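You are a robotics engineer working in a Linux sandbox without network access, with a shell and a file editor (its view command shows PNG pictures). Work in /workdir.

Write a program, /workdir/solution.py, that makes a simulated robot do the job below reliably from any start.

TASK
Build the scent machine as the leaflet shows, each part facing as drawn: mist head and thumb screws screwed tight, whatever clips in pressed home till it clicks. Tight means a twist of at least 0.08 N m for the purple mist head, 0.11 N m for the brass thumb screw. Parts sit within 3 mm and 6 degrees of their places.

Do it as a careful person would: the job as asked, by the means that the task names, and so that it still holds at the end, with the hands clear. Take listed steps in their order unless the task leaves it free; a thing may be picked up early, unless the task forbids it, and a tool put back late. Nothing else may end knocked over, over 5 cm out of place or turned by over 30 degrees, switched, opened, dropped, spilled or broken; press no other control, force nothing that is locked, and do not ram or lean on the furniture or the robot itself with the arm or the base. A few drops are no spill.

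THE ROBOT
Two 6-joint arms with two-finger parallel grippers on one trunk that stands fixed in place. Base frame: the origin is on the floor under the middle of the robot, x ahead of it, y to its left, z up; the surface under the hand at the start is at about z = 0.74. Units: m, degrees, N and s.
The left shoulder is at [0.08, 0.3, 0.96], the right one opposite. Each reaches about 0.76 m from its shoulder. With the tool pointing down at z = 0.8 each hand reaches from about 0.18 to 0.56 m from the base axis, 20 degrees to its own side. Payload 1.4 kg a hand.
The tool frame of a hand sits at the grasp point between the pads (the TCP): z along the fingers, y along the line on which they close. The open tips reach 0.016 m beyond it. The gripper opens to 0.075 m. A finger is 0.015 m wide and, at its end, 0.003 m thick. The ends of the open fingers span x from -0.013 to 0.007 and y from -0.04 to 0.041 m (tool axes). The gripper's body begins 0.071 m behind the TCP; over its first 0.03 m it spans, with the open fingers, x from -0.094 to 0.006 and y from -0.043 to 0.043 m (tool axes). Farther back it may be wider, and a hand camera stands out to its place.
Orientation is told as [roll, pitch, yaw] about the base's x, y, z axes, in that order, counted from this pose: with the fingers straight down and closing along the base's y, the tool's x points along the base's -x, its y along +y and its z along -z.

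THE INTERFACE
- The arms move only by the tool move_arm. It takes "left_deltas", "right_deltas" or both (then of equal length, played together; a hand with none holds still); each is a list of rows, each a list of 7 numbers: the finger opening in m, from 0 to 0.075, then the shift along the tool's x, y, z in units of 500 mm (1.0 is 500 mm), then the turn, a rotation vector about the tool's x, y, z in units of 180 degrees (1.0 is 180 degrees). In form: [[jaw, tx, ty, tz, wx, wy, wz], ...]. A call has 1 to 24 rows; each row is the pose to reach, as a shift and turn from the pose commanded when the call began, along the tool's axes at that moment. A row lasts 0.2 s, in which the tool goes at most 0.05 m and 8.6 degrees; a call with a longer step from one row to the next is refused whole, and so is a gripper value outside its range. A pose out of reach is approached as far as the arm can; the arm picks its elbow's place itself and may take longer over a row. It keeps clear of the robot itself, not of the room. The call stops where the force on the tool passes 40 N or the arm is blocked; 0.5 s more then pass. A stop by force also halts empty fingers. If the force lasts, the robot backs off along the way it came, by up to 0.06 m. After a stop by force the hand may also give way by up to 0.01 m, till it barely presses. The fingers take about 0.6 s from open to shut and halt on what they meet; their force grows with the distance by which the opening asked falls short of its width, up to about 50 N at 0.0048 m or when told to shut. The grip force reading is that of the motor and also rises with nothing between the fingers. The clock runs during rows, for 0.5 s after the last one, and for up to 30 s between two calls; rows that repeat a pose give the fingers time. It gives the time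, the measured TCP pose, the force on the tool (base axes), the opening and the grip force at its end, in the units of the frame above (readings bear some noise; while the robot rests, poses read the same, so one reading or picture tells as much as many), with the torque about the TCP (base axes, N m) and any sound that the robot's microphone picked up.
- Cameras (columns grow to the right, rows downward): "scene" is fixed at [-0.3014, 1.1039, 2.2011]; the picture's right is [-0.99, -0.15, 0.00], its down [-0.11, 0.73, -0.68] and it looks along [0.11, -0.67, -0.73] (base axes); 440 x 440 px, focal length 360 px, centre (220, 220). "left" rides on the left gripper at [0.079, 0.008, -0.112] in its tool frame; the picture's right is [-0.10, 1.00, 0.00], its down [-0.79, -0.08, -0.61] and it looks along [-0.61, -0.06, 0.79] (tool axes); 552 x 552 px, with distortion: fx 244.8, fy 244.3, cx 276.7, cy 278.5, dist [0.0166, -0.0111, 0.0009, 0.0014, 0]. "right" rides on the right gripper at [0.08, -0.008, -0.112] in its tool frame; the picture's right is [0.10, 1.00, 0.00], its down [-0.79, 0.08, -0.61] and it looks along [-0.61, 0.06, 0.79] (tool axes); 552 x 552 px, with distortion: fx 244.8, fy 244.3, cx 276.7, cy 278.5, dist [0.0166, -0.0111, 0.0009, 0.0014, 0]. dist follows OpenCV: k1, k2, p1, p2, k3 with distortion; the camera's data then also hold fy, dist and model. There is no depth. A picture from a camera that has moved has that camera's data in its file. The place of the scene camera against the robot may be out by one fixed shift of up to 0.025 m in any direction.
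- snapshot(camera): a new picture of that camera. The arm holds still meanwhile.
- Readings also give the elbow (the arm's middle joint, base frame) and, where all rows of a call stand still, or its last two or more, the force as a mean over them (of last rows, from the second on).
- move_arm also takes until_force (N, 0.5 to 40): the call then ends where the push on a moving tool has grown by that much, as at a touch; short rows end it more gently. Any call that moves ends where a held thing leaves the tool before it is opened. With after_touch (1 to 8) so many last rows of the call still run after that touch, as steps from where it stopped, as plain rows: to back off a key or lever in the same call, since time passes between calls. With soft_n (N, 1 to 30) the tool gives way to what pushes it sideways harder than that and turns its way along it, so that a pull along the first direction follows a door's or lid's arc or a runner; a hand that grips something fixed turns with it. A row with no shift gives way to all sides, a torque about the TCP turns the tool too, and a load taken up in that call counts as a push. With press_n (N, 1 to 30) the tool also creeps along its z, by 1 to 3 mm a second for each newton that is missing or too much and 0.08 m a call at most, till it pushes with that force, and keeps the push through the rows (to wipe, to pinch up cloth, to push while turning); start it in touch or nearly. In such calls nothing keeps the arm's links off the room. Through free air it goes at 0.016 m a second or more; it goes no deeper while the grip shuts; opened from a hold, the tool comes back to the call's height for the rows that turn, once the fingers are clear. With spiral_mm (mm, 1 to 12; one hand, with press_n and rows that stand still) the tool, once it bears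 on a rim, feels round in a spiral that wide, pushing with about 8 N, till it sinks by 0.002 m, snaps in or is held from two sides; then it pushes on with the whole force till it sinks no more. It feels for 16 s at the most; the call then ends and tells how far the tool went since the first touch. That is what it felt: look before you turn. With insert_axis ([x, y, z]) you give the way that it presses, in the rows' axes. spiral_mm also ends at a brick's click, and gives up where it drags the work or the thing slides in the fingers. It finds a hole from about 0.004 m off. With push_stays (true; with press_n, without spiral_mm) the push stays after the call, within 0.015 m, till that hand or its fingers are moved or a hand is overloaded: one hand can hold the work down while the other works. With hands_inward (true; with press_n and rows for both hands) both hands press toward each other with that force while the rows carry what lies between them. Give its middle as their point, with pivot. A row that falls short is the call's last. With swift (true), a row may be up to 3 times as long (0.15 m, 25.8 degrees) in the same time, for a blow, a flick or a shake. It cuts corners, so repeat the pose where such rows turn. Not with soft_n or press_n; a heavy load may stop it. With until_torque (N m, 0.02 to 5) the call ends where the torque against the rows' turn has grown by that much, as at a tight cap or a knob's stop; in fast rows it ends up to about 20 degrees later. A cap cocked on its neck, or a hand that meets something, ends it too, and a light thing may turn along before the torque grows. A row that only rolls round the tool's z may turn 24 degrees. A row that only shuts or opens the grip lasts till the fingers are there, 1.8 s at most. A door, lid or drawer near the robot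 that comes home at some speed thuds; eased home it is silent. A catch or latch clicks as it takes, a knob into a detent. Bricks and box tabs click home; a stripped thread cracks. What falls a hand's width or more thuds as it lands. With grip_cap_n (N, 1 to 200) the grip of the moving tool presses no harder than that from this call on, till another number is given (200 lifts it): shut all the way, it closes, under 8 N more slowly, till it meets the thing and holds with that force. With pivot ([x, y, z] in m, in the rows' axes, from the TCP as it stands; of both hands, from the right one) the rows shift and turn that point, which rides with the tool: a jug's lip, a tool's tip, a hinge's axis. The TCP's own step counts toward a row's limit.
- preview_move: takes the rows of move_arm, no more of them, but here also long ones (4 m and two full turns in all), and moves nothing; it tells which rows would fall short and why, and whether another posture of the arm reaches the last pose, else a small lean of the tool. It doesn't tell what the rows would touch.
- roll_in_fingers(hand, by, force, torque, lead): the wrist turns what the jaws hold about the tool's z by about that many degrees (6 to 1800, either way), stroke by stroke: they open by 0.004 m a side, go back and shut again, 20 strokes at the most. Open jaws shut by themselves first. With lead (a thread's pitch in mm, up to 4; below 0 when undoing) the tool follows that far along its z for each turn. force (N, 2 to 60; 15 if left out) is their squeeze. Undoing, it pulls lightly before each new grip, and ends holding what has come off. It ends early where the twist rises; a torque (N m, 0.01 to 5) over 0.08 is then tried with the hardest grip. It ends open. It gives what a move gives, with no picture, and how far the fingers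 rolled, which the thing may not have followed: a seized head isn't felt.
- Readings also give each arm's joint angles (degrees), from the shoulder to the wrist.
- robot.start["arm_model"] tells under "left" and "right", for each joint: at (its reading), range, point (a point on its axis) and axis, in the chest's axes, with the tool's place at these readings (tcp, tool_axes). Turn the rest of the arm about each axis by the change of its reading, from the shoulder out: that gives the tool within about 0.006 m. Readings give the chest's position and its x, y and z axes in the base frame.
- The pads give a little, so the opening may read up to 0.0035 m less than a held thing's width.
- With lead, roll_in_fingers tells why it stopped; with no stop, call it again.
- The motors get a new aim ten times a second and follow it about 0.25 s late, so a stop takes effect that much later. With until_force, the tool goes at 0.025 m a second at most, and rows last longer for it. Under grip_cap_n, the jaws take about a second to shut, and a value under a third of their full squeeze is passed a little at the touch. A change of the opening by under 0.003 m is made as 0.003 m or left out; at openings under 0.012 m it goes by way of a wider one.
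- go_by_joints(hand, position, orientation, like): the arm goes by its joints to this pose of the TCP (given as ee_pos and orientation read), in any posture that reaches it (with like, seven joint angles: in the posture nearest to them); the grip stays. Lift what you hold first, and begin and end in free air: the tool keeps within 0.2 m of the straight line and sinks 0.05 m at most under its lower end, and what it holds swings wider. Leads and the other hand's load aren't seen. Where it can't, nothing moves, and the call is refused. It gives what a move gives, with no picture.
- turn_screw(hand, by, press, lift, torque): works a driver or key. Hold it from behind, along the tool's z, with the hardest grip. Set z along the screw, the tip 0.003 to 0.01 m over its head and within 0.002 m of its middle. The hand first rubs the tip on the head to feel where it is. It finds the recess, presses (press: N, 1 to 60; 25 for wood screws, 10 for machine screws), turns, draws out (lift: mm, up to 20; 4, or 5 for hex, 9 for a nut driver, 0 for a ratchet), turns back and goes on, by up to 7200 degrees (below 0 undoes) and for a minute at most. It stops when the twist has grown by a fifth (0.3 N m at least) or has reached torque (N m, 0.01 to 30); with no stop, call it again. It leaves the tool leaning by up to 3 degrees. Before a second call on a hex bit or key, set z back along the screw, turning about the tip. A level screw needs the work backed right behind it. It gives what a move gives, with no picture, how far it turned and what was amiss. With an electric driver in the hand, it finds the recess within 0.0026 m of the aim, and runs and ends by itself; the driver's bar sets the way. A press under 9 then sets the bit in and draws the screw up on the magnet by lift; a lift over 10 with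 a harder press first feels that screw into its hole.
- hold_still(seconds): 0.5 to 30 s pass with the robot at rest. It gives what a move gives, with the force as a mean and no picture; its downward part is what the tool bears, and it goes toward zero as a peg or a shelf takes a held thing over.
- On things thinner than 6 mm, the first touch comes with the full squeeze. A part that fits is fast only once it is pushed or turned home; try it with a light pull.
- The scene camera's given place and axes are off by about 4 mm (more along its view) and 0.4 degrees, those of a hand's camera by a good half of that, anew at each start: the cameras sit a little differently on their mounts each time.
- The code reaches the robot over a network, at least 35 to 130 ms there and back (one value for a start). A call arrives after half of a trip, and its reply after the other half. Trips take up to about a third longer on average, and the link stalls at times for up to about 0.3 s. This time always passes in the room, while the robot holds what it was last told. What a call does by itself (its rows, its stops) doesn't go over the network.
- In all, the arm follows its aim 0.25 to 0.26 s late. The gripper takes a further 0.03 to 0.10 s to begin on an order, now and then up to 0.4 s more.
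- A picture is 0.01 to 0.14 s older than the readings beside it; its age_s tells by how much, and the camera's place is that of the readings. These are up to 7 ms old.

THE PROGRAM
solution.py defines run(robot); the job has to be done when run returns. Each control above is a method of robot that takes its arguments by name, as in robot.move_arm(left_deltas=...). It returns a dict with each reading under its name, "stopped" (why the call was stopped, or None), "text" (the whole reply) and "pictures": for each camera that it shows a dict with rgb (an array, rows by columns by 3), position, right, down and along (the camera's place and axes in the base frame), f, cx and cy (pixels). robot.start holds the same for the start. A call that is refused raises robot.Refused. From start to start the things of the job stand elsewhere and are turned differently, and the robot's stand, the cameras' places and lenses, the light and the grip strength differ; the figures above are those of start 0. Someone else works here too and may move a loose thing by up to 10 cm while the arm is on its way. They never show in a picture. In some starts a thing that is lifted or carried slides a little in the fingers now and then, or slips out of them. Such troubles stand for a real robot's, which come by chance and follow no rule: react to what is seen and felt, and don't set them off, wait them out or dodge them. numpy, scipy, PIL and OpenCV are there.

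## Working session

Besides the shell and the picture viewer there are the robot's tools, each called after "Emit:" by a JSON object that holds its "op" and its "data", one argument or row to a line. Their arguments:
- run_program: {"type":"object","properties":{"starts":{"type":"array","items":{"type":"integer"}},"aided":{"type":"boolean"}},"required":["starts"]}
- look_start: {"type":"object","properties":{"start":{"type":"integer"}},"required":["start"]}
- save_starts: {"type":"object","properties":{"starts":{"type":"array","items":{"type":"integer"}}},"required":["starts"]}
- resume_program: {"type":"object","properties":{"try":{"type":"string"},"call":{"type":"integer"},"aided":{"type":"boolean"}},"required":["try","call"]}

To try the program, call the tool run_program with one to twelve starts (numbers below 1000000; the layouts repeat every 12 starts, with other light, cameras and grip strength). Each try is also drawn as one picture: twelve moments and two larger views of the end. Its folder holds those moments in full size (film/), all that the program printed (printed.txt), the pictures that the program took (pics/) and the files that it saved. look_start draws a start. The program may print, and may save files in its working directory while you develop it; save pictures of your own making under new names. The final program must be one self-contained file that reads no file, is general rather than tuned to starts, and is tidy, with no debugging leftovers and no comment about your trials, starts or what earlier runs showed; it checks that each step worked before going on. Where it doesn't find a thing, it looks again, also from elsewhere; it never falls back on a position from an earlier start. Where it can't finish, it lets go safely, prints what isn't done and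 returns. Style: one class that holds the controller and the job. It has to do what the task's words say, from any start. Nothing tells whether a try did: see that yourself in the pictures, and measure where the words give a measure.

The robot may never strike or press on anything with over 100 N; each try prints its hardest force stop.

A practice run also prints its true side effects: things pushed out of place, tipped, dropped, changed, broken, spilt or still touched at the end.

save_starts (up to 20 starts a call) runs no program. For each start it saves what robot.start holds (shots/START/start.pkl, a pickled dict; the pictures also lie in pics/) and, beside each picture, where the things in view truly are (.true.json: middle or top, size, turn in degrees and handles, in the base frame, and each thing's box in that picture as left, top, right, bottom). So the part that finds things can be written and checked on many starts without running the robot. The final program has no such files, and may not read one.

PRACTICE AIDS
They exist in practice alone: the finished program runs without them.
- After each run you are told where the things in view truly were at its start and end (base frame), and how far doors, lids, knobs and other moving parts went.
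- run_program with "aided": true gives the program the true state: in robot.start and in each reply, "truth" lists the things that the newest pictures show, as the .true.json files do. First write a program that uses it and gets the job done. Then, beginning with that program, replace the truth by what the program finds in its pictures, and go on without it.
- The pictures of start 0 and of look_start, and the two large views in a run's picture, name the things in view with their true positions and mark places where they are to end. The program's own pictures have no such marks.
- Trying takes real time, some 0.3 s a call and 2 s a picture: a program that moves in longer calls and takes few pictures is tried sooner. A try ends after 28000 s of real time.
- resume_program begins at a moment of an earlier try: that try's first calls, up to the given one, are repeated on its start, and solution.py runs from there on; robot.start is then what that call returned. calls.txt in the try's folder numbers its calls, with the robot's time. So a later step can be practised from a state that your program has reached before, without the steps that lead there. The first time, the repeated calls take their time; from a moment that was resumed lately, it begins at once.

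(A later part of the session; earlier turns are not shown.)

Emit:
{"op": "run_program", "data": {
  "starts": [122,124,125,126,128,129,130,131,135]
}}

```text
start 122: the program ran to its end; ended at 2947 s after 1852 calls; force stops 0; side effects: none; picture: runs/063_start122/film.png
truly, at the start (base frame, m): scent machine chassis middle [0.586, 0.016, 0.784], turned -174.0 degrees; black fan middle [0.573, -0.178, 0.766], turned -137.0 degrees; yellow air filter middle [0.453, -0.275, 0.768], turned -90.0 degrees; air pump middle [0.5, -0.233, 0.771], turned 98.0 degrees; square oil bottle middle [0.573, -0.339, 0.769], turned -124.0 degrees; white suction tube middle [0.62, -0.176, 0.751], turned -6.0 degrees; white cover middle [0.622, 0.335, 0.794], turned -90.0 degrees; blue cell middle [0.449, 0.295, 0.753], turned 59.0 degrees; blue cell middle [0.522, 0.483, 0.747], turned 9.0 degrees; blue cell middle [0.612, 0.492, 0.747], turned -5.0 degrees; blue cell middle [0.434, 0.435, 0.758], turned 67.0 degrees; red cell strap middle [0.517, 0.28, 0.751], turned 0.0 degrees; green circuit card middle [0.41, -0.137, 0.747], turned -69.0 degrees; orange air bridge middle [0.512, -0.121, 0.747], turned 3.0 degrees; purple mist head middle [0.711, -0.27, 0.755], turned -100.0 degrees; brass thumb screw middle [0.396, -0.312, 0.752], turned 52.0 degrees
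truly, at the end (base frame, m): scent machine chassis middle [0.437, 0.031, 0.784], turned -88.0 degrees; white cover middle [0.437, 0.031, 0.791], turned -88.0 degrees; brass thumb screw middle [0.391, -0.066, 0.819], turned 70.0 degrees; brass thumb screw middle [0.484, 0.066, 0.819], turned 98.0 degrees; silver nozzle middle [0.464, -0.037, 0.829], turned 110.0 degrees; black timer wheel middle [0.391, -0.015, 0.827], turned -142.0 degrees; machine parts board middle [0.554, 0.335, 0.745], turned -90.0 degrees; machine fittings board middle [0.553, -0.275, 0.763], turned -90.0 degrees
 360 s: the cell is in.
 438 s: starting over, since the cell did not click.
 467 s: the cell is in.
 539 s: the cell is in.
 654 s: the cell is in.
 789 s: the card is in.
 879 s: the strap is in.
 936 s: the filter is in.
1018 s: the fan is in.
1105 s: the bottle is in.
1185 s: the pump is in.
1228 s: starting over, since the tube is not where it was.
1317 s: the tube is in.
1411 s: the bridge is in.
1652 s: the mist head is in.
1717 s: the cover is in.
2184 s: the screw is in.
2421 s: starting over, since the screw does not go in.
2752 s: the screw is in.
2884 s: the wheel is in.
2942 s: the nozzle is in.
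2942 s: the scent machine is built.

start 124: the program ran to its end; ended at 2715 s after 1645 calls; force stops 1, the hardest at 40 N; side effects: none; picture: runs/063_start124/film.png
truly, at the start (base frame, m): scent machine chassis middle [0.559, -0.075, 0.784], turned -162.0 degrees; black fan middle [0.434, -0.394, 0.763], turned 92.0 degrees; yellow air filter middle [0.455, -0.375, 0.768], turned -90.0 degrees; air pump middle [0.712, -0.359, 0.765], turned -33.0 degrees; square oil bottle middle [0.551, -0.335, 0.769], turned 39.0 degrees; white suction tube middle [0.408, -0.515, 0.763], turned -135.0 degrees; white cover middle [0.623, 0.238, 0.794], turned -92.0 degrees; blue cell middle [0.569, 0.388, 0.747], turned -13.0 degrees; blue cell middle [0.483, 0.367, 0.758], turned 60.0 degrees; blue cell middle [0.4, 0.166, 0.754], turned -161.0 degrees; blue cell middle [0.377, 0.193, 0.747], turned 116.0 degrees; red cell strap middle [0.517, 0.187, 0.751], turned -2.0 degrees; green circuit card middle [0.571, -0.237, 0.746], turned 169.0 degrees; orange air bridge middle [0.705, -0.229, 0.747], turned -178.0 degrees; purple mist head middle [0.496, -0.34, 0.761], turned 14.0 degrees; brass thumb screw middle [0.575, -0.481, 0.758], turned -87.0 degrees
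truly, at the end (base frame, m): scent machine chassis middle [0.432, -0.087, 0.784], turned -90.0 degrees; white cover middle [0.432, -0.087, 0.791], turned -90.0 degrees; purple mist head middle [0.458, -0.155, 0.804], turned -77.0 degrees; brass thumb screw middle [0.384, -0.183, 0.819], turned 145.0 degrees; brass thumb screw middle [0.48, -0.053, 0.819], turned -45.0 degrees; silver nozzle middle [0.457, -0.155, 0.829], turned -65.0 degrees; black timer wheel middle [0.385, -0.132, 0.827], turned -30.0 degrees; machine fittings board middle [0.553, -0.375, 0.763], turned -90.0 degrees; machine parts board middle [0.554, 0.241, 0.745], turned -92.0 degrees
 406 s: the cell is in.
 565 s: starting over, since the cell does not sit in its place.
 638 s: the cell is in.
 742 s: the cell is in.
 853 s: the cell is in.
 984 s: the card is in.
1051 s: the strap is in.
1100 s: the filter is in.
1227 s: the fan is in.
1272 s: the bottle is in.
1360 s: the pump is in.
1436 s: the tube is in.
1499 s: the bridge is in.
1681 s: the mist head is in.
1748 s: the cover is in.
2135 s: the screw is in.
2167 s: starting over, since there was no way to take the screw.
2539 s: the screw is in.
2611 s: the wheel is in.
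2650 s: starting over, since the nozzle has to be taken in another way.
2710 s: the nozzle is in.
2710 s: the scent machine is built.

start 125: the program ran to its end; ended at 3093 s after 1881 calls; force stops 0; side effects: none; picture: runs/063_start125/film.png
truly, at the start (base frame, m): scent machine chassis middle [0.604, -0.113, 0.784], turned -119.0 degrees; yellow air filter middle [0.44, -0.427, 0.768], turned -90.0 degrees; air pump middle [0.712, -0.397, 0.765], turned -30.0 degrees; square oil bottle middle [0.556, -0.516, 0.769], turned -12.0 degrees; white suction tube middle [0.604, -0.409, 0.769], turned -67.0 degrees; white cover middle [0.622, 0.185, 0.794], turned -90.0 degrees; blue cell middle [0.519, 0.247, 0.758], turned 119.0 degrees; blue cell middle [0.4, 0.329, 0.747], turned 175.0 degrees; blue cell middle [0.46, 0.046, 0.754], turned -84.0 degrees; blue cell middle [0.393, 0.175, 0.752], turned -153.0 degrees; red cell strap middle [0.517, 0.13, 0.751], turned 0.0 degrees; green circuit card middle [0.524, -0.383, 0.75], turned 167.0 degrees; orange air bridge middle [0.55, -0.343, 0.753], turned -5.0 degrees; purple mist head middle [0.41, -0.239, 0.755], turned 88.0 degrees; silver nozzle middle [0.392, 0.094, 0.749], turned 103.0 degrees; black timer wheel middle [0.478, 0.18, 0.753], turned 76.0 degrees
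truly, at the end (base frame, m): scent machine chassis middle [0.441, -0.078, 0.784], turned -92.0 degrees; white cover middle [0.441, -0.078, 0.791], turned -92.0 degrees; brass thumb screw middle [0.391, -0.172, 0.819], turned 122.0 degrees; brass thumb screw middle [0.49, -0.045, 0.819], turned -32.0 degrees; silver nozzle middle [0.464, -0.146, 0.829], turned -131.0 degrees; black timer wheel middle [0.393, -0.122, 0.827], turned -150.0 degrees; machine fittings board middle [0.54, -0.428, 0.763], turned -90.0 degrees
 468 s: the cell is in.
 614 s: the cell is in.
 723 s: the cell is in.
 796 s: the cell is in.
 933 s: the card is in.
 996 s: the strap is in.
1057 s: the filter is in.
1143 s: the fan is in.
1189 s: the bottle is in.
1268 s: the pump is in.
1339 s: the tube is in.
1407 s: the bridge is in.
1595 s: the mist head is in.
1661 s: the cover is in.
2067 s: the screw is in.
2308 s: starting over, since the screw does not go in.
2583 s: starting over, since the screw does not go in.
2949 s: the screw is in.
3016 s: the wheel is in.
3088 s: the nozzle is in.
3088 s: the scent machine is built.

start 126: the program ran to its end; ended at 2357 s after 1474 calls; force stops 0; side effects: none; picture: runs/063_start126/film.png
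truly, at the start (base frame, m): scent machine chassis middle [0.52, 0.075, 0.784], turned 175.0 degrees; black fan middle [0.413, -0.368, 0.76], turned 175.0 degrees; yellow air filter middle [0.453, -0.225, 0.768], turned -90.0 degrees; air pump middle [0.593, -0.132, 0.771], turned 96.0 degrees; square oil bottle middle [0.637, -0.323, 0.769], turned -56.0 degrees; white suction tube middle [0.562, -0.183, 0.769], turned 133.0 degrees; white cover middle [0.622, 0.385, 0.794], turned -90.0 degrees; blue cell middle [0.395, 0.401, 0.747], turned 104.0 degrees; blue cell middle [0.465, 0.413, 0.753], turned 43.0 degrees; blue cell middle [0.386, 0.533, 0.747], turned 24.0 degrees; red cell strap middle [0.488, 0.236, 0.745], turned 88.0 degrees; green circuit card middle [0.392, -0.082, 0.744], turned -141.0 degrees; orange air bridge middle [0.65, -0.261, 0.753], turned 173.0 degrees; purple mist head middle [0.514, -0.179, 0.761], turned -34.0 degrees; brass thumb screw middle [0.696, -0.083, 0.752], turned 30.0 degrees; brass thumb screw middle [0.399, -0.219, 0.752], turned -164.0 degrees
truly, at the end (base frame, m): scent machine chassis middle [0.441, 0.117, 0.784], turned -88.0 degrees; white cover middle [0.441, 0.117, 0.791], turned -88.0 degrees; brass thumb screw middle [0.488, 0.153, 0.819], turned -31.0 degrees; brass thumb screw middle [0.396, 0.019, 0.819], turned -53.0 degrees; silver nozzle middle [0.468, 0.049, 0.828], turned -122.0 degrees; black timer wheel middle [0.396, 0.07, 0.827], turned 142.0 degrees; machine parts board middle [0.553, 0.385, 0.745], turned -90.0 degrees
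 388 s: the cell is in.
 453 s: the cell is in.
 522 s: the cell is in.
 592 s: the cell is in.
 685 s: the card is in.
 740 s: the strap is in.
 831 s: the filter is in.
 915 s: the fan is in.
1002 s: the bottle is in.
1064 s: the pump is in.
1137 s: the tube is in.
1238 s: the bridge is in.
1464 s: the mist head is in.
1526 s: the cover is in.
1844 s: starting over, since the screw is not tight.
1883 s: the screw is in.
2202 s: the screw is in.
2288 s: the wheel is in.
2352 s: the nozzle is in.
2352 s: the scent machine is built.

start 128: the program ran to its end; ended at 2402 s after 1501 calls; force stops 0; side effects: none; picture: runs/063_start128/film.png
truly, at the start (base frame, m): scent machine chassis middle [0.506, 0.051, 0.784], turned -93.0 degrees; black fan middle [0.401, -0.284, 0.76], turned 106.0 degrees; air pump middle [0.53, -0.134, 0.765], turned -171.0 degrees; square oil bottle middle [0.61, -0.298, 0.769], turned 176.0 degrees; white cover middle [0.622, 0.349, 0.794], turned -89.0 degrees; blue cell middle [0.393, 0.465, 0.747], turned -81.0 degrees; blue cell middle [0.467, 0.429, 0.756], turned -89.0 degrees; blue cell middle [0.386, 0.295, 0.747], turned 133.0 degrees; blue cell middle [0.546, 0.496, 0.747], turned 0.0 degrees; red cell strap middle [0.518, 0.292, 0.751], turned 1.0 degrees; green circuit card middle [0.448, -0.121, 0.744], turned -113.0 degrees; orange air bridge middle [0.617, -0.184, 0.753], turned -9.0 degrees; purple mist head middle [0.686, -0.133, 0.755], turned -12.0 degrees; brass thumb screw middle [0.663, -0.352, 0.758], turned 167.0 degrees; brass thumb screw middle [0.619, -0.364, 0.758], turned -34.0 degrees; silver nozzle middle [0.477, 0.377, 0.755], turned -105.0 degrees
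truly, at the end (base frame, m): scent machine chassis middle [0.432, 0.085, 0.784], turned -90.0 degrees; white cover middle [0.432, 0.086, 0.791], turned -90.0 degrees; brass thumb screw middle [0.48, 0.119, 0.819], turned 177.0 degrees; brass thumb screw middle [0.383, -0.01, 0.819], turned -63.0 degrees; silver nozzle middle [0.456, 0.017, 0.829], turned 49.0 degrees; black timer wheel middle [0.385, 0.041, 0.827], turned 80.0 degrees; machine parts board middle [0.553, 0.347, 0.745], turned -89.0 degrees
 356 s: the cell is in.
 424 s: the cell is in.
 496 s: the cell is in.
 563 s: the cell is in.
 653 s: the card is in.
 770 s: the strap is in.
 838 s: the filter is in.
 930 s: the fan is in.
 976 s: the bottle is in.
1035 s: the pump is in.
1110 s: the tube is in.
1199 s: the bridge is in.
1296 s: starting over, since the mist head does not sit in its place.
1530 s: the mist head is in.
1589 s: the cover is in.
1912 s: the screw is in.
2279 s: the screw is in.
2337 s: the wheel is in.
2398 s: the nozzle is in.
2398 s: the scent machine is built.

start 129: the program ran to its end; ended at 2389 s after 1324 calls; force stops 0; side effects: none; picture: runs/063_start129/film.png
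truly, at the start (base frame, m): scent machine chassis middle [0.532, -0.069, 0.784], turned 109.0 degrees; black fan middle [0.639, -0.338, 0.766], turned -105.0 degrees; yellow air filter middle [0.453, -0.375, 0.768], turned -90.0 degrees; air pump middle [0.709, -0.322, 0.765], turned -132.0 degrees; square oil bottle middle [0.499, -0.34, 0.769], turned -159.0 degrees; white suction tube middle [0.501, -0.288, 0.769], turned -125.0 degrees; white cover middle [0.622, 0.235, 0.794], turned -90.0 degrees; blue cell middle [0.396, 0.297, 0.753], turned -176.0 degrees; blue cell middle [0.471, 0.349, 0.758], turned -90.0 degrees; blue cell middle [0.456, 0.251, 0.753], turned -18.0 degrees; blue cell middle [0.489, 0.074, 0.747], turned -179.0 degrees; red cell strap middle [0.519, 0.199, 0.751], turned 166.0 degrees; green circuit card middle [0.703, -0.407, 0.746], turned 90.0 degrees; orange air bridge middle [0.578, -0.381, 0.753], turned -35.0 degrees; purple mist head middle [0.61, -0.466, 0.761], turned -133.0 degrees; brass thumb screw middle [0.398, -0.253, 0.752], turned 115.0 degrees
truly, at the end (base frame, m): scent machine chassis middle [0.443, -0.077, 0.784], turned -90.0 degrees; black fan middle [0.421, -0.07, 0.764], turned 89.0 degrees; yellow air filter middle [0.396, -0.07, 0.764], turned -90.0 degrees; air pump middle [0.773, -0.369, 0.765], turned -131.0 degrees; square oil bottle middle [0.468, -0.146, 0.767], turned 0.0 degrees; white suction tube middle [0.501, -0.288, 0.769], turned -125.0 degrees; white cover middle [0.622, 0.235, 0.794], turned -90.0 degrees; blue cell middle [0.43, -0.003, 0.763], turned -90.0 degrees; blue cell middle [0.404, -0.003, 0.763], turned -90.0 degrees; blue cell middle [0.481, -0.002, 0.763], turned -90.0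 degrees; blue cell middle [0.455, -0.002, 0.763], turned -89.0 degrees; red cell strap middle [0.442, -0.002, 0.776], turned -90.0 degrees; green circuit card middle [0.418, -0.143, 0.767], turned -91.0 degrees; orange air bridge middle [0.578, -0.381, 0.753], turned -35.0 degrees; purple mist head middle [0.61, -0.466, 0.761], turned -133.0 degrees; brass thumb screw middle [0.398, -0.253, 0.752], turned 115.0 degrees
 484 s: the cell is in.
 552 s: the cell is in.
 636 s: the cell is in.
 711 s: the cell is in.
 754 s: starting over, since the card has to be taken in another way.
 782 s: starting over, since the card cannot be handed over as it is held.
 868 s: starting over, since the card cannot be handed over as it is held.
 910 s: starting over, since the card is held the wrong way round.
1052 s: the card is in.
1127 s: the strap is in.
1178 s: the filter is in.
1271 s: the fan is in.
1329 s: the bottle is in.
1524 s: starting over, since the pump is not to be found.
1732 s: starting over, since the pump is not to be found.
1933 s: starting over, since the pump is not to be found.
2149 s: starting over, since the pump is not to be found.
2371 s: giving up, since the pump is not to be found. Not done: pump, tube, bridge, mist head, cover, screw, screw, wheel, nozzle.

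start 130: the program ran to its end; ended at 3163 s after 1936 calls; force stops 0; side effects: none; picture: runs/063_start130/film.png
truly, at the start (base frame, m): scent machine chassis middle [0.566, -0.055, 0.784], turned -6.0 degrees; black fan middle [0.451, -0.322, 0.766], turned 74.0 degrees; air pump middle [0.443, -0.374, 0.771], turned 125.0 degrees; square oil bottle middle [0.538, -0.33, 0.769], turned -90.0 degrees; white suction tube middle [0.649, -0.228, 0.763], turned 72.0 degrees; white cover middle [0.572, 0.235, 0.794], turned -90.0 degrees; blue cell middle [0.343, 0.294, 0.752], turned 147.0 degrees; blue cell middle [0.422, 0.252, 0.753], turned -147.0 degrees; blue cell middle [0.43, 0.378, 0.747], turned 1.0 degrees; blue cell middle [0.478, 0.318, 0.756], turned -90.0 degrees; red cell strap middle [0.467, 0.18, 0.751], turned 0.0 degrees; green circuit card middle [0.345, -0.269, 0.745], turned 75.0 degrees; orange air bridge middle [0.56, -0.433, 0.753], turned 177.0 degrees; purple mist head middle [0.625, -0.475, 0.761], turned 51.0 degrees; brass thumb screw middle [0.624, -0.339, 0.758], turned 33.0 degrees; brass thumb screw middle [0.356, -0.496, 0.752], turned 110.0 degrees
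truly, at the end (base frame, m): scent machine chassis middle [0.408, -0.074, 0.784], turned -91.0 degrees; white cover middle [0.407, -0.074, 0.791], turned -91.0 degrees; purple mist head middle [0.431, -0.143, 0.804], turned -160.0 degrees; brass thumb screw middle [0.456, -0.041, 0.819], turned 165.0 degrees; brass thumb screw middle [0.358, -0.169, 0.819], turned -138.0 degrees; silver nozzle middle [0.431, -0.143, 0.828], turned -104.0 degrees; black timer wheel middle [0.36, -0.118, 0.827], turned 82.0 degrees; machine fittings board middle [0.503, -0.374, 0.763], turned -90.0 degrees; machine parts board middle [0.504, 0.236, 0.745], turned -90.0 degrees
 386 s: the cell is in.
 529 s: the cell is in.
 651 s: the cell is in.
 757 s: the cell is in.
 882 s: the card is in.
 982 s: the strap is in.
1074 s: the filter is in.
1164 s: the fan is in.
1258 s: the bottle is in.
1347 s: the pump is in.
1413 s: the tube is in.
1481 s: the bridge is in.
1695 s: the mist head is in.
1720 s: starting over, since the left hand did not get through its move (stopped in row 1 (left hand): the held thing left the tool; the commanded pose is now the measured one).
1783 s: the cover is in.
2166 s: the screw is in.
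2397 s: starting over, since the screw does not go in.
2641 s: starting over, since the screw does not go in.
2996 s: the screw is in.
3058 s: the wheel is in.
3090 s: starting over, since the nozzle has to be taken in another way.
3158 s: the nozzle is in.
3158 s: the scent machine is built.

start 131: the program ran to its end; ended at 6600 s after 3911 calls; force stops 0; side effects: none; picture: runs/063_start131/film.png
truly, at the start (base frame, m): scent machine chassis middle [0.587, 0.073, 0.784], turned -116.0 degrees; black fan middle [0.572, -0.387, 0.746], turned 6.0 degrees; yellow air filter middle [0.453, -0.225, 0.768], turned -90.0 degrees; air pump middle [0.597, -0.138, 0.771], turned -80.0 degrees; square oil bottle middle [0.657, -0.304, 0.769], turned 72.0 degrees; white suction tube middle [0.415, -0.221, 0.773], turned 169.0 degrees; white cover middle [0.622, 0.385, 0.794], turned -90.0 degrees; blue cell middle [0.521, 0.528, 0.747], turned 10.0 degrees; blue cell middle [0.452, 0.288, 0.753], turned -99.0 degrees; blue cell middle [0.565, 0.235, 0.747], turned 177.0 degrees; blue cell middle [0.419, 0.553, 0.747], turned -140.0 degrees; red cell strap middle [0.517, 0.33, 0.751], turned 0.0 degrees; green circuit card middle [0.551, -0.119, 0.75], turned -41.0 degrees; orange air bridge middle [0.509, -0.166, 0.753], turned -104.0 degrees; purple mist head middle [0.479, -0.303, 0.761], turned 25.0 degrees; brass thumb screw middle [0.462, -0.371, 0.752], turned 155.0 degrees
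truly, at the end (base frame, m): scent machine chassis middle [0.437, 0.029, 0.784], turned -91.0 degrees; black fan middle [0.415, 0.037, 0.764], turned 90.0 degrees; air pump middle [0.455, 0.041, 0.769], turned -36.0 degrees; square oil bottle middle [0.461, -0.043, 0.764], turned -91.0 degrees; white suction tube middle [0.434, -0.039, 0.775], turned 84.0 degrees; white cover middle [0.625, 0.381, 0.794], turned -90.0 degrees; red cell strap middle [0.438, 0.104, 0.776], turned -91.0 degrees; green circuit card middle [0.412, -0.037, 0.767], turned -91.0 degrees; orange air bridge middle [0.513, -0.162, 0.753], turned -104.0 degrees; purple mist head middle [0.486, -0.298, 0.761], turned 26.0 degrees; brass thumb screw middle [0.495, -0.44, 0.752], turned -97.0 degrees; brass thumb screw middle [0.412, -0.308, 0.751], turned 138.0 degrees; silver nozzle middle [0.47, 0.387, 0.755], turned 95.0 degrees; black timer wheel middle [0.396, 0.456, 0.747], turned -63.0 degrees; machine parts board middle [0.557, 0.378, 0.745], turned -89.0 degrees
 331 s: the cell is in.
 405 s: the cell is in.
 475 s: the cell is in.
 576 s: the cell is in.
 635 s: starting over, since the fingers shut to 58 mm on the card.
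 788 s: the card is in.
 866 s: the strap is in.
 927 s: the filter is in.
1049 s: the fan is in.
1143 s: the bottle is in.
1227 s: the pump is in.
1418 s: starting over, since the tube does not sit in its place.
1617 s: starting over, since the tube does not go in.
1749 s: starting over, since the tube is not in the fingers as it should be.
1962 s: starting over, since the tube cannot be put in as it is held.
2098 s: starting over, since the tube is not in the fingers as it should be.
2378 s: starting over, since the tube does not go in.
2650 s: starting over, since the tube does not go in.
2948 s: starting over, since the tube does not go in.
3163 s: starting over, since the tube does not go in.
3325 s: starting over, since the tube is not in the fingers as it should be.
3579 s: starting over, since the tube does not go in.
3815 s: starting over, since the tube does not go in.
4070 s: starting over, since the tube does not sit in its place.
4140 s: looking from elsewhere, since the right hand did not get through its move (None).
4447 s: starting over, since the tube is not to be found.
4698 s: starting over, since the tube is not to be found.
4933 s: starting over, since the tube is not to be found.
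5149 s: starting over, since the tube is not to be found.
5408 s: starting over, since the fingers shut to 0 mm on the tube.
5435 s: starting over, since the fingers shut to 0 mm on the tube.
5723 s: starting over, since the tube is not to be found.
5852 s: starting over, since the fingers shut to 0 mm on the tube.
6109 s: starting over, since the tube is not to be found.
6278 s: starting over, since the fingers shut to 21 mm on the tube.
6596 s: starting over, since the tube is not to be found.
6596 s: giving up, since the tube could not be fitted. Not done: tube, bridge, mist head, cover, screw, screw, wheel, nozzle.

start 135: the program ran to its end; ended at 2498 s after 1529 calls; force stops 0; side effects: none; picture: runs/063_start135/film.png
truly, at the start (base frame, m): scent machine chassis middle [0.537, -0.105, 0.784], turned 161.0 degrees; black fan middle [0.662, -0.349, 0.746], turned -56.0 degrees; yellow air filter middle [0.396, -0.413, 0.768], turned -89.0 degrees; air pump middle [0.661, -0.455, 0.765], turned 24.0 degrees; square oil bottle middle [0.563, -0.358, 0.769], turned 97.0 degrees; white suction tube middle [0.379, -0.536, 0.769], turned 54.0 degrees; white cover middle [0.572, 0.185, 0.794], turned -90.0 degrees; blue cell middle [0.447, 0.219, 0.753], turned 13.0 degrees; blue cell middle [0.381, 0.219, 0.756], turned 96.0 degrees; blue cell middle [0.398, 0.351, 0.747], turned 167.0 degrees; blue cell middle [0.478, 0.268, 0.756], turned -90.0 degrees; red cell strap middle [0.467, 0.13, 0.751], turned 0.0 degrees; green circuit card middle [0.496, -0.32, 0.75], turned 71.0 degrees; orange air bridge middle [0.578, -0.502, 0.753], turned 88.0 degrees; purple mist head middle [0.517, -0.433, 0.761], turned -5.0 degrees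; brass thumb screw middle [0.369, -0.355, 0.758], turned -166.0 degrees
truly, at the end (base frame, m): scent machine chassis middle [0.399, -0.115, 0.784], turned -93.0 degrees; white cover middle [0.399, -0.115, 0.791], turned -93.0 degrees; brass thumb screw middle [0.346, -0.208, 0.819], turned 163.0 degrees; brass thumb screw middle [0.449, -0.084, 0.819], turned 138.0 degrees; silver nozzle middle [0.42, -0.184, 0.829], turned 104.0 degrees; black timer wheel middle [0.35, -0.157, 0.827], turned -118.0 degrees; machine fittings board middle [0.496, -0.411, 0.763], turned -89.0 degrees; machine parts board middle [0.504, 0.185, 0.745], turned -90.0 degrees
 357 s: the cell is in.
 443 s: the cell is in.
 516 s: the cell is in.
 621 s: the cell is in.
 780 s: the card is in.
 877 s: the strap is in.
 968 s: the filter is in.
 989 s: starting over, since the fingers shut to 43 mm on the fan.
1074 s: the fan is in.
1137 s: the bottle is in.
1186 s: the pump is in.
1261 s: the tube is in.
1341 s: the bridge is in.
1525 s: the mist head is in.
1540 s: starting over, since the machine is not where it was.
1571 s: starting over, since the machine is not where it was.
1655 s: the cover is in.
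2016 s: the screw is in.
2372 s: the screw is in.
2432 s: the wheel is in.
2494 s: the nozzle is in.
2494 s: the scent machine is built.
```

```bash
cd /workdir; ls runs/063_start131 runs/063_start129; ls runs/063_start131/pics | wc -l; cat dev/un.py dev/sheet.py; cat src/b_shapes.py | sed -n 35,99p
```

```text
runs/063_start129:
calls.txt
film
film.png
pics
printed.txt
solution.py

runs/063_start131:
calls.txt
film
film.png
pics
printed.txt
solution.py
2132
"""views of an unaided run, calibrated offline"""
import sys,glob,os,json;sys.path.insert(0,'/workdir/dev')
from devrun import *
import raw
class Un:
    def __init__(s,run):
        s.d='/workdir/runs/'+run;st=pickle.load(open('/workdir/shots/%s/start.pkl'%run.split('start')[1],'rb'))
        S=[int(l.split()[0]) for l in open(s.d+'/calls.txt') if 'snapshot' in l]
        P=sorted((p for p in glob.glob(s.d+'/pics/*.png') if not os.path.basename(p).startswith('000')),key=lambda p:int(os.path.basename(p).split('_')[0]))
        s.P=dict(zip(S,P));s.S=S
        b=s.b=Dev(SimpleNamespace(start=st));b.note=b.picture=b.true=b.save=lambda *a:None;s.nom=dict(b.mount)
        f=s.d+'/cal.pkl'
        if os.path.exists(f):
            b.errors,b.mount,b.gain,b.table,Ts=pickle.load(open(f,'rb'))
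            for k in Ts:b.large[k].T=Ts[k]
        else:
            V=[s.view(n,mask=False) for n in S[:16]]
            for h in SIDE:b.fit_mount(h,[v for v in V if v.hand==h][::2])
            b.place_cameras(V)
            for v in V:b.mask_fingers(v)
            b.calibrate_arms(V);b.find_table(V)
            pickle.dump((b.errors,b.mount,b.gain,b.table,{k:t.T for k,t in b.large.items()}),open(f,'wb'))
        b.marks=[t for t in b.others() if t.kind in LANDMARKS and t is not b.chassis]
    def view(s,n,jaw=75,mask=True):
        b=s.b;p=raw.load(s.P[n]);h='left' if 'left' in os.path.basename(s.P[n]) else 'right'
        T=at(*(1000*np.array(p['position'])-[0,0,TABLE_HEIGHT]));T[:3,:3]=Rotation.from_matrix(np.array([p['right'],p['down'],p['along']]).T).as_matrix()
        q=inverse(h,T@inv(s.nom[h]))[0];g=table_gain(p['rgb'])
        if g is not None:b.gain[h]=g
        v=make_view(p,b.gain[h],true_pose(h,b.errors[h],q)@b.mount[h]);v.hand,v.q,v.jaw,v.n=h,q,jaw,n
        if mask:b.mask_fingers(v)
        return v
    def built(s,x,y,yaw):
        """machine complete but for the nozzle"""
        b=s.b;b.cover.place=at(z=3)
        for p,st in zip(b.parts,[t for t in STEPS if t.kind!='cover']):
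            if p.kind!='nozzle':p.place=st.place
        b.move_machine(at(x,y)@about('z',yaw))
"""sheet.py RUN lo hi [crop x0 y0 size] [tile]: contact sheet of an unaided run's pictures by call number"""
import sys,glob,os,cv2,numpy as np
run,lo,hi=sys.argv[1],int(sys.argv[2]),int(sys.argv[3]);d='/workdir/runs/'+run
x0,y0,sz=map(int,sys.argv[4:7]) if len(sys.argv)>6 else (0,0,552);tile=int(sys.argv[7]) if len(sys.argv)>7 else 250
only=set(map(int,sys.argv[8].split(','))) if len(sys.argv)>8 else None
S=[(int(l.split()[0]),float(l.split()[1])) for l in open(d+'/calls.txt') if 'snapshot' in l]
P=sorted((p for p in glob.glob(d+'/pics/*.png') if not os.path.basename(p).startswith('000')),key=lambda p:int(os.path.basename(p).split('_')[0]))
assert len(S)==len(P),(len(S),len(P))
T=[]
for (n,t),p in zip(S,P):
    if lo<=n<=hi and (not only or n in only):
        im=cv2.resize(cv2.imread(p)[y0:y0+sz,x0:x0+sz],(tile,tile),interpolation=cv2.INTER_CUBIC if sz<tile else cv2.INTER_AREA)
        cv2.putText(im,'%d %s %ds'%(n,p.split('_')[-1][0],t),(3,14),0,.45,(0,255,255),1);T.append(im)
c=1500//tile
while len(T)%c:T.append(T[0]*0)
cv2.imwrite('/workdir/pics/m.png',np.vstack([np.hstack(T[k:k+c]) for k in range(0,len(T),c)]))
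                     box(26, 26, 6, 46, "grey", 0, 100), disc(7, 46, None, 0, 100)]


def cover_pieces():
    holes = [(6.3, x, y) for x, y in SCREW_POSTS] + [(8, 45, -47), (12.8, 68, 25)]
    return [box(224, 129, 0, 77, "white"), box(59, 14.7, 77, 96, "wood", -2, -5)] + [
        disc(d, 77, None, x, y) for d, x, y in holes]


UPRIGHT = about("x", 90)  # stands flat pieces on edge, their upper faces toward -y
SHAPES = {
    "parts tray": solid(tray_pieces(False), 3),
    "fittings tray": solid(tray_pieces(True), 3),
    "chassis": solid(chassis_pieces(), 2),
    "cover": solid(cover_pieces(), 2),
    "leaflet": solid([prism(rectangle(-210, 210, -96.5, -93, 0), rectangle(-210, 210, 38, 41.5, 265), "white")], 4),
    "strap": solid([box(16, 120, -5, 5, "red")] + [cylinder(6.4, -5.1, 5.1, None, 0, y) for y in (-53.5, 53.5)]),
    "cell": solid(placed(about("y", 90), [cylinder(14.5, -25, 9, "blue"), cylinder(14.5, 9, 24.2, "white")])),
    "mist head": solid([cylinder(29.6, -23.7, 11.7, "purple"), cylinder(9.6, 11.7, 23.7, "purple"),
                        cylinder(19, -23.8, -23, None)]),
    "card": solid(placed(UPRIGHT, [box(50, 38, -1.2, 1.2, "green"), box(14, 10.2, 1.2, 9, "black", -13, 1.8),
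                                   patch(10.2, 10.2, 1.25, "black", 9.1, 5.7)]
                         + [box(2.7, 7.9, -1.3, 1.3, "gold", x, -15) for x in range(-20, 21, 5)])),
    "bridge": solid([box(50, 14, -7, 7, "orange")] + [cylinder(7, -7.1, -6.3, None, x) for x in (-17, 17)]),
    "bottle": solid([box(35, 35, -22.5, 12.5, "brown"), cylinder(17.5, 12.5, 23, "brown"), disc(8.5, 23, "brown")]),
    "filter": solid([box(40, 8, -20, 20, "yellow"), box(33, 8.2, -16.5, 16.5, "white")]),
    "screw": solid([cylinder(4.8, -12, 1, "brass"), cylinder(20, 1, 12, "brass")]),
    "wheel": solid([cylinder(22, -7, 7, "black")]),
    "pump": solid([cylinder(27, -25, 0, None), cylinder(27, 0, 17, "white"), cylinder(6, 17, 25, "white")]),
    "tube": solid([cylinder(5.6, -23.5, 15, "white"), cylinder(14, 15, 23.5, "white")]),
    "fan": solid(placed(UPRIGHT, [box(40, 40, -6, 6, "black"), cylinder(13.6, -6.1, 6.1, "pale")])),
    "nozzle": solid([cylinder(22, -9.5, 1.5, None), cylinder(22, 1.5, 9.5, "white", top=10), disc(5, 9.5, "black"),
                     prism(*disc(21, -8.8, None).corners, "white", rims=False), disc(11.5, -8.85, "black")]),
}
# The ways in which each part can rest on a flat top, the usual one first.
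RESTING = {kind: about("x", [0, 90]) for kind in ("bottle", "pump", "filter", "fan", "wheel")} | {
    "strap": about("y", [0, 90]), "cell": about("y", [0, 90, 270]), "card": about("x", [90, 270, 0]),
    "bridge": about("x", [0]), "mist head": about("x", [90, 0, 180]), "screw": about("x", [0, 90, 180]),
    "tube": about("x", [0, 90, 180]), "nozzle": about("x", [0, 90, 127, 180])}
COVER_TO_TRAY = at(y=-69)  # the kit comes with the cover on the back half of the parts tray
LANDMARKS = ("chassis", "parts tray", "fittings tray")
HEAVY = "chassis", "cover"

# Sections through a finger, from the tip back: z, the span in x, and the span in y beyond half the opening.
FINGER = [(16, -4.5, 6.1, 0, 2.7), (5.6, -15.7, 5.7, 0.25, 5), (-8.4, -27.9, 4.9, 0.9, 8),
          (-28.4, -46.4, 5.2, 2.4, 16), (-50.4, -77.2, 4.9, 3.5, 25.4), (-58, -98, 5, 3.5, 28), (-72, -98, 5, 0, 28)]


def finger_pieces(jaw, sections=len(FINGER)):
    pieces = []
    for s in (-1, 1):
        rings = np.array([rectangle(x0, x1, *sorted((s * (jaw / 2 + y0), s * (jaw / 2 + y1))), z)
                          for z, x0, x1, y0, y1 in FINGER[:sections]])
        pieces += [prism(rings[0] - [0, 0, 0.9], rings[0], None)]
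        pieces += [prism(back, front, None, rims=False) for front, back in zip(rings, rings[1:])]
    return pieces


HAND_BODY = [box(102, 88, -104, -70, None, -44), cylinder(70, -205, -104, None, -44),
             box(80, 30, -150, -122, None, 30),
             *placed(at(79, 0, -112) @ about("y", -37.7), [box(26, 44, -26, 2, None)])]
ONE_FINGER, BODY = solid(finger_pieces(0)[len(FINGER):], 20), solid(HAND_BODY, 20)
JAW_OPEN = 75.0
```

View /workdir/runs/063_start131/film.png

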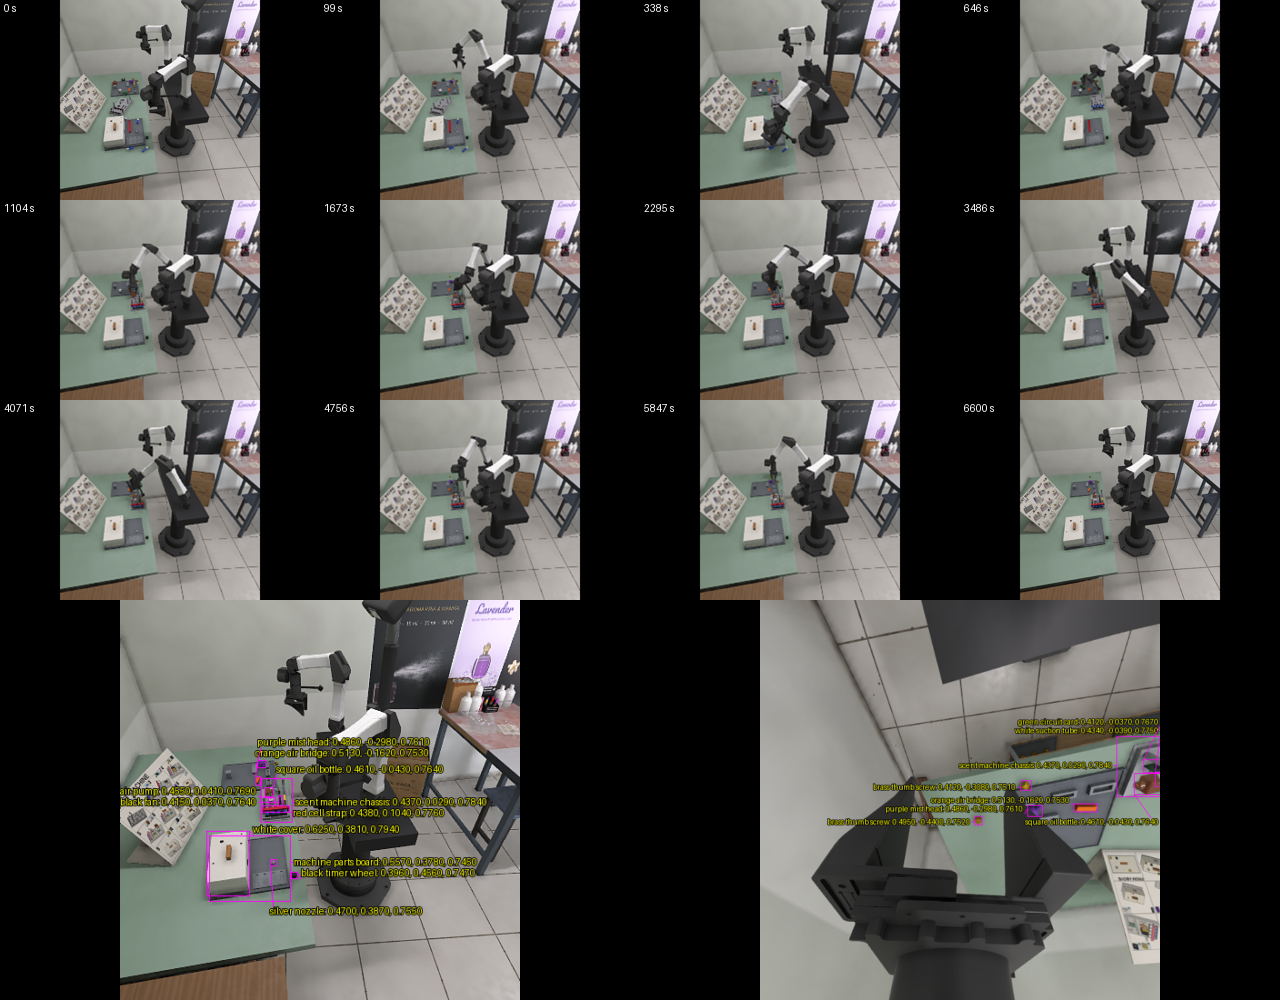

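View /workdir/runs/063_start129/film.png

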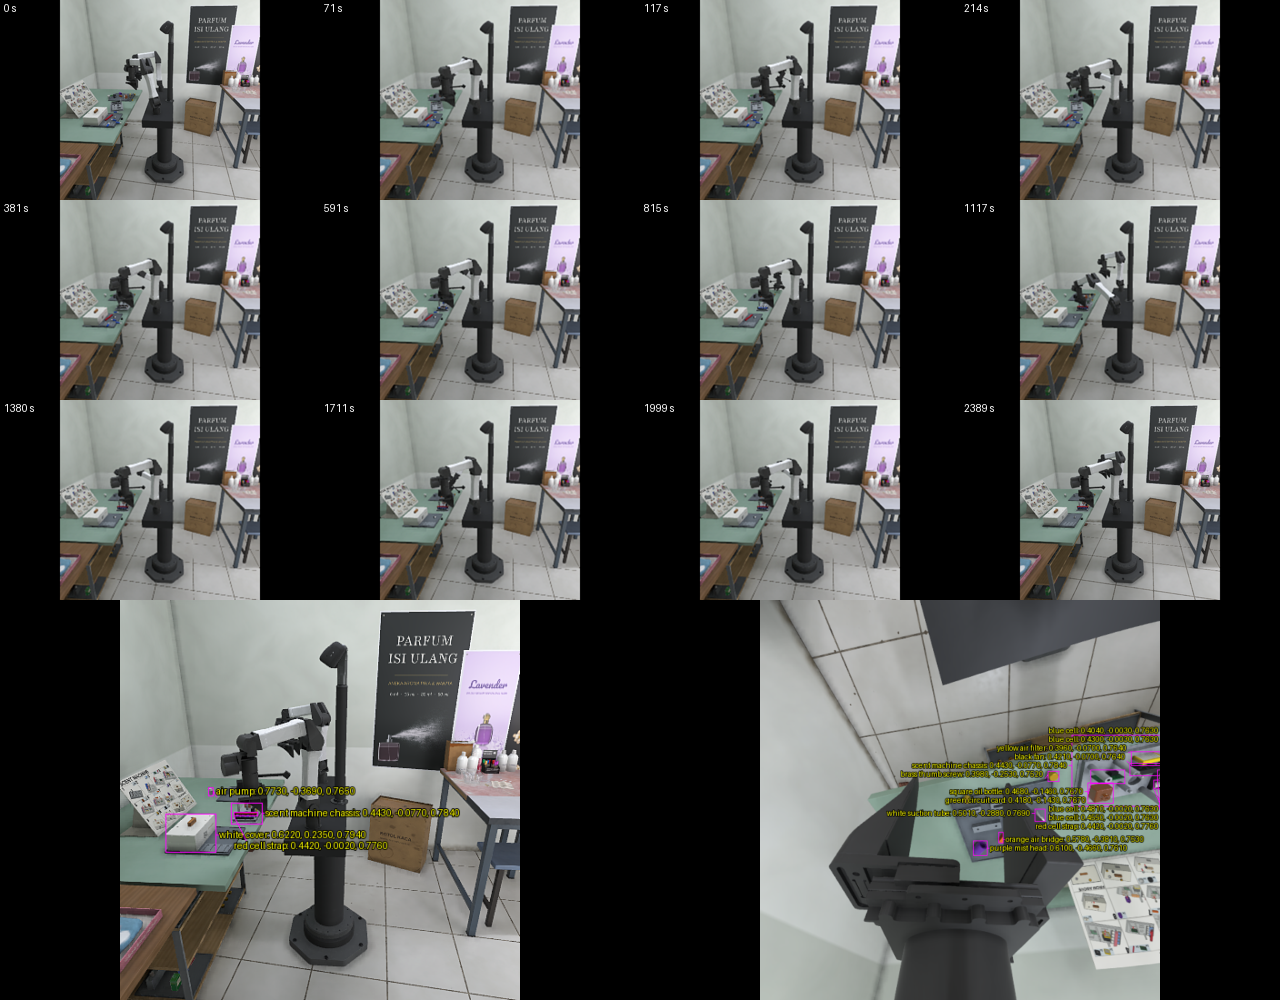

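```bash
cd /workdir && awk '$2>1045 && $2<1420 && /snapshot/ {printf "%s:%d ", $1,$2}' runs/063_start131/calls.txt; lo=$(awk '$2>1049 {print $1; exit}' runs/063_start131/calls.txt); hi=$(awk '$2>1300 {print $1; exit}' runs/063_start131/calls.txt); python3 dev/sheet.py 063_start131 $lo $hi 126 60 300 214; sed -n 135,176p src/o_move.py; sed -n 172,240p src/d_search.py
```

```text
623:1048 626:1056 628:1059 631:1067 640:1076 643:1087 645:1089 651:1093 671:1133 676:1139 678:1143 680:1145 682:1149 684:1155 690:1162 692:1163 695:1169 697:1172 699:1173 701:1174 724:1218 729:1223 731:1226 733:1230 735:1235 737:1239 745:1247 748:1255 750:1257 756:1261 770:1291 772:1292 778:1297 796:1328 799:1331 801:1333 804:1336 806:1337 813:1345 829:1363 832:1366 834:1368 839:1371 841:1373 864:1414 866:1418         cost = (3 * far + np.abs(pitch - 28) / 40 + np.abs(q - self.joints(hand)).max(1) / 150
                + 0.3 * np.maximum(8 - spare, 0) + 0.3 * self.rng.random(len(T)))
        for view in taken:
            cost += 5 * np.maximum(unit(eyes - point) @ unit(view.T[:3, 3] - point) - 0.6, 0)
        for thing in self.others(part):
            run = cast(thing.shape, apply(inv(thing.T), eyes), unit(point - eyes) @ thing.T[:3, :3])[0]
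            cost += 4 * (run < norm(point - eyes, axis=1) - 12)
        relief = np.maximum(self.room()[12], HEADROOM)
        clear = gap_over(relief, apply(T, np.concatenate(hand_points(JAW_OPEN, 2)))) > 22
        cost[~clear | (spare < 2)] = np.inf
        return T[cost.argmin()] if np.isfinite(cost.min()) else None

    def view_from(self, hand):
        view = self.snap(hand)
        self.mask_fingers(view)
        return view

    def look(self, hand, part):
        """A view of a part from where the hand is, corrected by the machine if that is near, or by the landmarks."""
        view, base = self.view_from(hand), self.base()
        if not self.anchor(view):
            self.follow_tray(view)
        if part and part.kind not in HEAVY and beside_chassis(self.chassis.T, part) < ELBOW_ROOM:
            seen = self.sight(base, view, base.T, 5)
            self.note("by machine", seen.support, step_between(base.T, seen.T))  #DBG
            if seen.support > 0.55:
                self.drift[hand], view.T = (base.T @ inv(seen.T) @ T for T in (self.drift[hand], view.T))
        return view

    def look_at(self, point, taken=(), distance=160.0, part=None):
        """A list of one close view of a point, or an empty one where no hand gets there."""
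        for hand in sorted(SIDE, key=lambda hand: -SIDE[hand] * point[1]):
            T = self.viewpoint(hand, point, taken, distance, part)
            if T is None:
                continue
            try:
                self.travel(hand, T, JAW_OPEN)
                return [self.look(hand, part)]
            except Trouble as trouble:
                self.report("looking from elsewhere, since %s" % trouble)
                self.relax(hand)
        return []
    if len(i) < 20:
        return T[None]
    i = rng.choice(i, 300)
    points = shape.points[i]
    along = np.subtract(*(project(view, apply(T, ends))[0] for ends in (points, points + shape.tangents[i])))
    ways = np.round(np.arctan2(along[:, 1], along[:, 0]) / (np.pi / 8)).astype(int) % 8
    dy, dx = np.gradient(view.image.astype("f4") / 64, axis=(0, 1))
    maps = []
    for angle in np.arange(8) * np.pi / 8:
        across, along = (norm(dy * np.cos(a) - dx * np.sin(a), axis=2) for a in (angle, angle + np.pi / 2))
        edges = cv2.dilate(np.clip((across - 2 * along - 1) / 5, 0, 1) * view.free, np.ones((3, 3)))
        maps.append(cv2.GaussianBlur(edges, (0, 0), 1.5))
    maps = np.array(maps)
    poses = nudged(T, rng.multivariate_normal(np.zeros(6), cov, 3000))
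    poses, scores = climb(score, poses[np.argsort(-score(poses))[:12]], cov / 12, rng, 5)
    return poses[np.argsort(-scores)[:2]]


def holes_side(views, T):
    """The turn about its length that brings the bridge's model at T to have its holes where the views show them."""
    turns, scores = about("x", [0, 90, 180, 270]), []
    spots = np.array([(x + dx, dy, -7) for x in (-17, 17, -7, 7) for dx in (-1.5, 1.5) for dy in (-1.5, 1.5)])
    for face in T @ turns:
        dark, weights = 0.2 + 0.05 * face[2, 2], 1.0
        for view in views:
            pixels = project(view, apply(face, spots))[0]
            facing = -face[:3, 2] @ unit(view.T[:3, 3] - face[:3, 3])
            if facing > 0.25 and pick_pixels(view.free, pixels).all():
                ends, middle = pick_pixels(view.image[..., 0], pixels).reshape(2, -1).mean(1)
                dark, weights = dark + 20 * facing * (1 - ends / middle), weights + 20 * facing
        scores.append(dark / weights)
    return turns[np.argmax(scores)]


def neck_side(views, T):
    """The turn about its body that brings the bottle's model at T to have its neck where the views show it."""
    body, neck, _ = SHAPES["bottle"].pieces
    turns = at(z=-5) @ np.r_[about("x", [0, 90, 180, 270]), about("y", [90, 270])] @ at(z=5)
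    points, scores = apply(T @ turns, skin([neck], 3)), 0.06 * (T @ turns)[:, 2, 2]
    for view in views:
        pixels = project(view, points)[0]
        beside = pick_pixels(view.free > outline_mask(view, [body], T, 1), pixels)
        scores += (beside * (colour_table()[pick_pixels(view.codes, pixels), COLOUR_INDEX["brown"]] - 0.5)).mean(1)
    return turns[scores.argmax()]


def pleats_way(views, T):
    """The turn about its face that brings the filter's model at T to have its pleats run as the views show them."""
    steps, score = np.arange(-13, 13, 0.8), 0.3 * (abs(T[2, 2]) - abs(T[2, 0]))
    for view in views:
        facing = T[:3, 1] @ unit(view.T[:3, 3] - T[:3, 3])
        face = np.stack(np.broadcast_arrays(steps[:, None], 4 * np.sign(facing), steps), -1)
        shades = pick_pixels(view.image[..., 2], project(view, apply(T, face))[0])
        across, along = (np.median(np.abs(np.diff(shades.mean(axis)))) for axis in (1, 0))
        score += facing ** 2 * (across - along) / (across + along + 20)
    return about("y", 90 * (score < 0))


def chips_side(views, T):
    """The half turn that brings the card's model at T to have its chips and contacts where the views show them."""
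    scores = likeness(views, SHAPES["card"], T @ EITHER_WAY)
    return EITHER_WAY[scores.argmax() * (scores.max() > max(scores[0] + 0.04, 0.45))]


def right_way_up(kind, views, T, up=(0, 0, 1)):
    """A part's pose, put right by its small features where its outline fits in several ways, else with its top up."""
    side = dict(bridge=holes_side, bottle=neck_side, filter=pleats_way, card=chips_side).get(kind)
    poses = (T @ side(views, T) if side else T) @ LOOK_ALIKE.get(kind, np.eye(4)[None])
    return poses[(poses[:, :3, 2] @ up).argmax()]
```

View /workdir/pics/m.png

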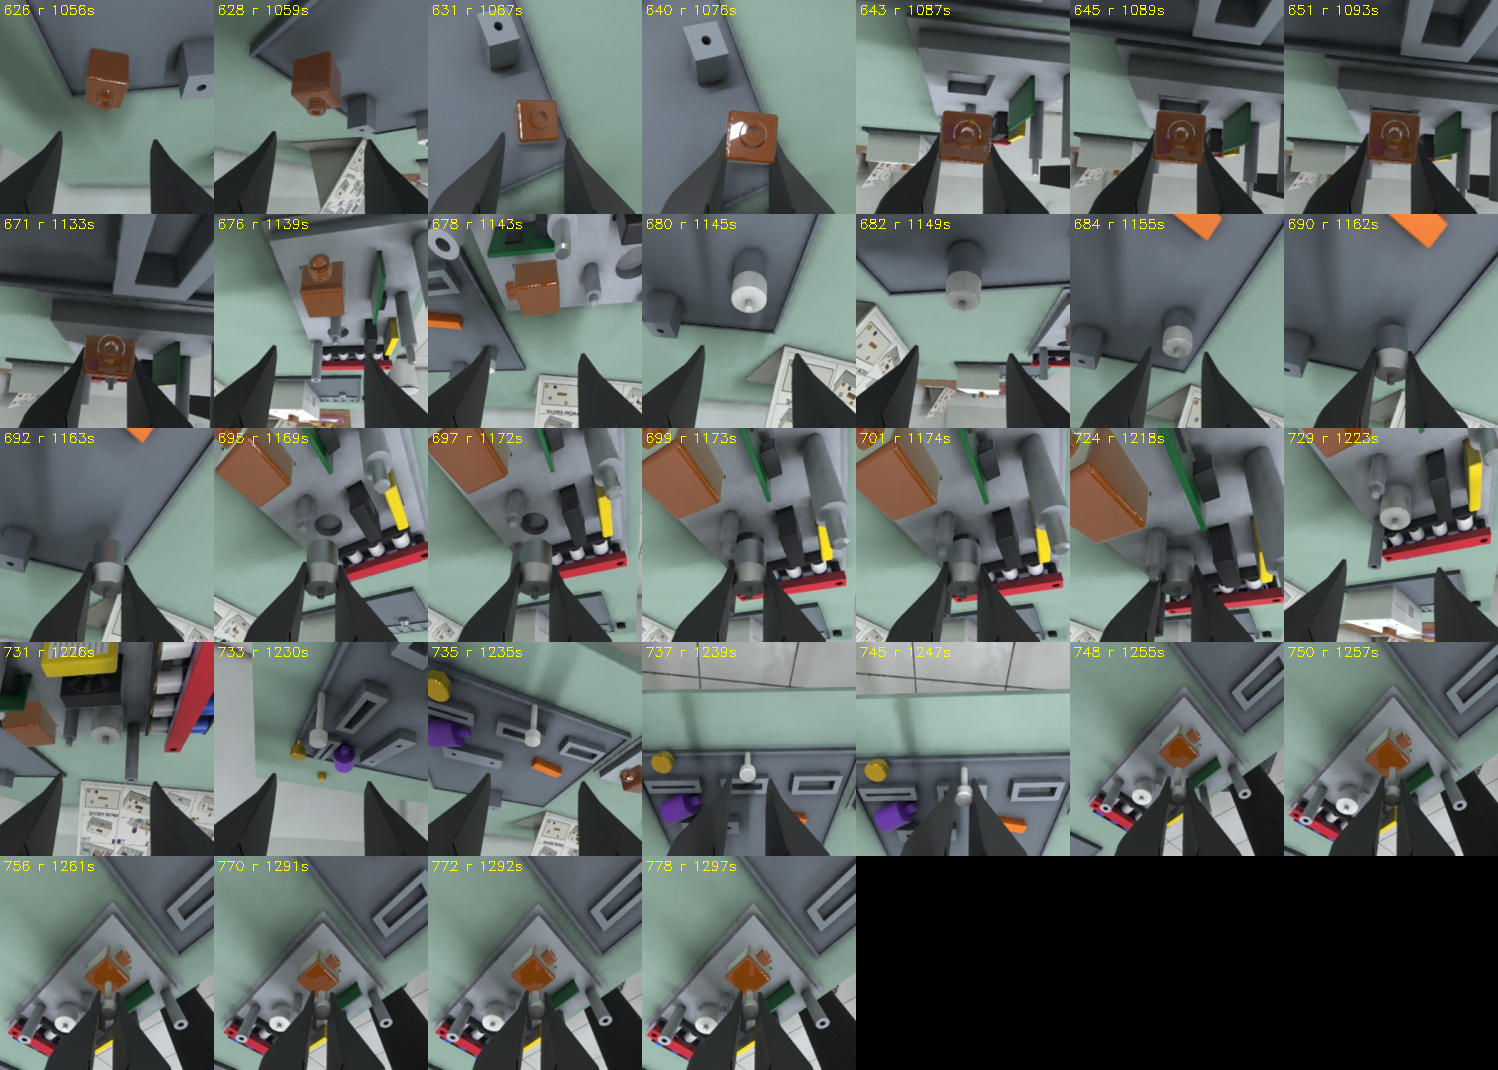

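Emit:
{"op": "save_starts", "data": {
  "starts": [129,131]
}}

```text
shots/129: start.pkl, pics/000_scene.true.json, pics/000_right.true.json, pics/000_left.true.json
shots/131: start.pkl, pics/000_scene.true.json, pics/000_right.true.json, pics/000_left.true.json
```

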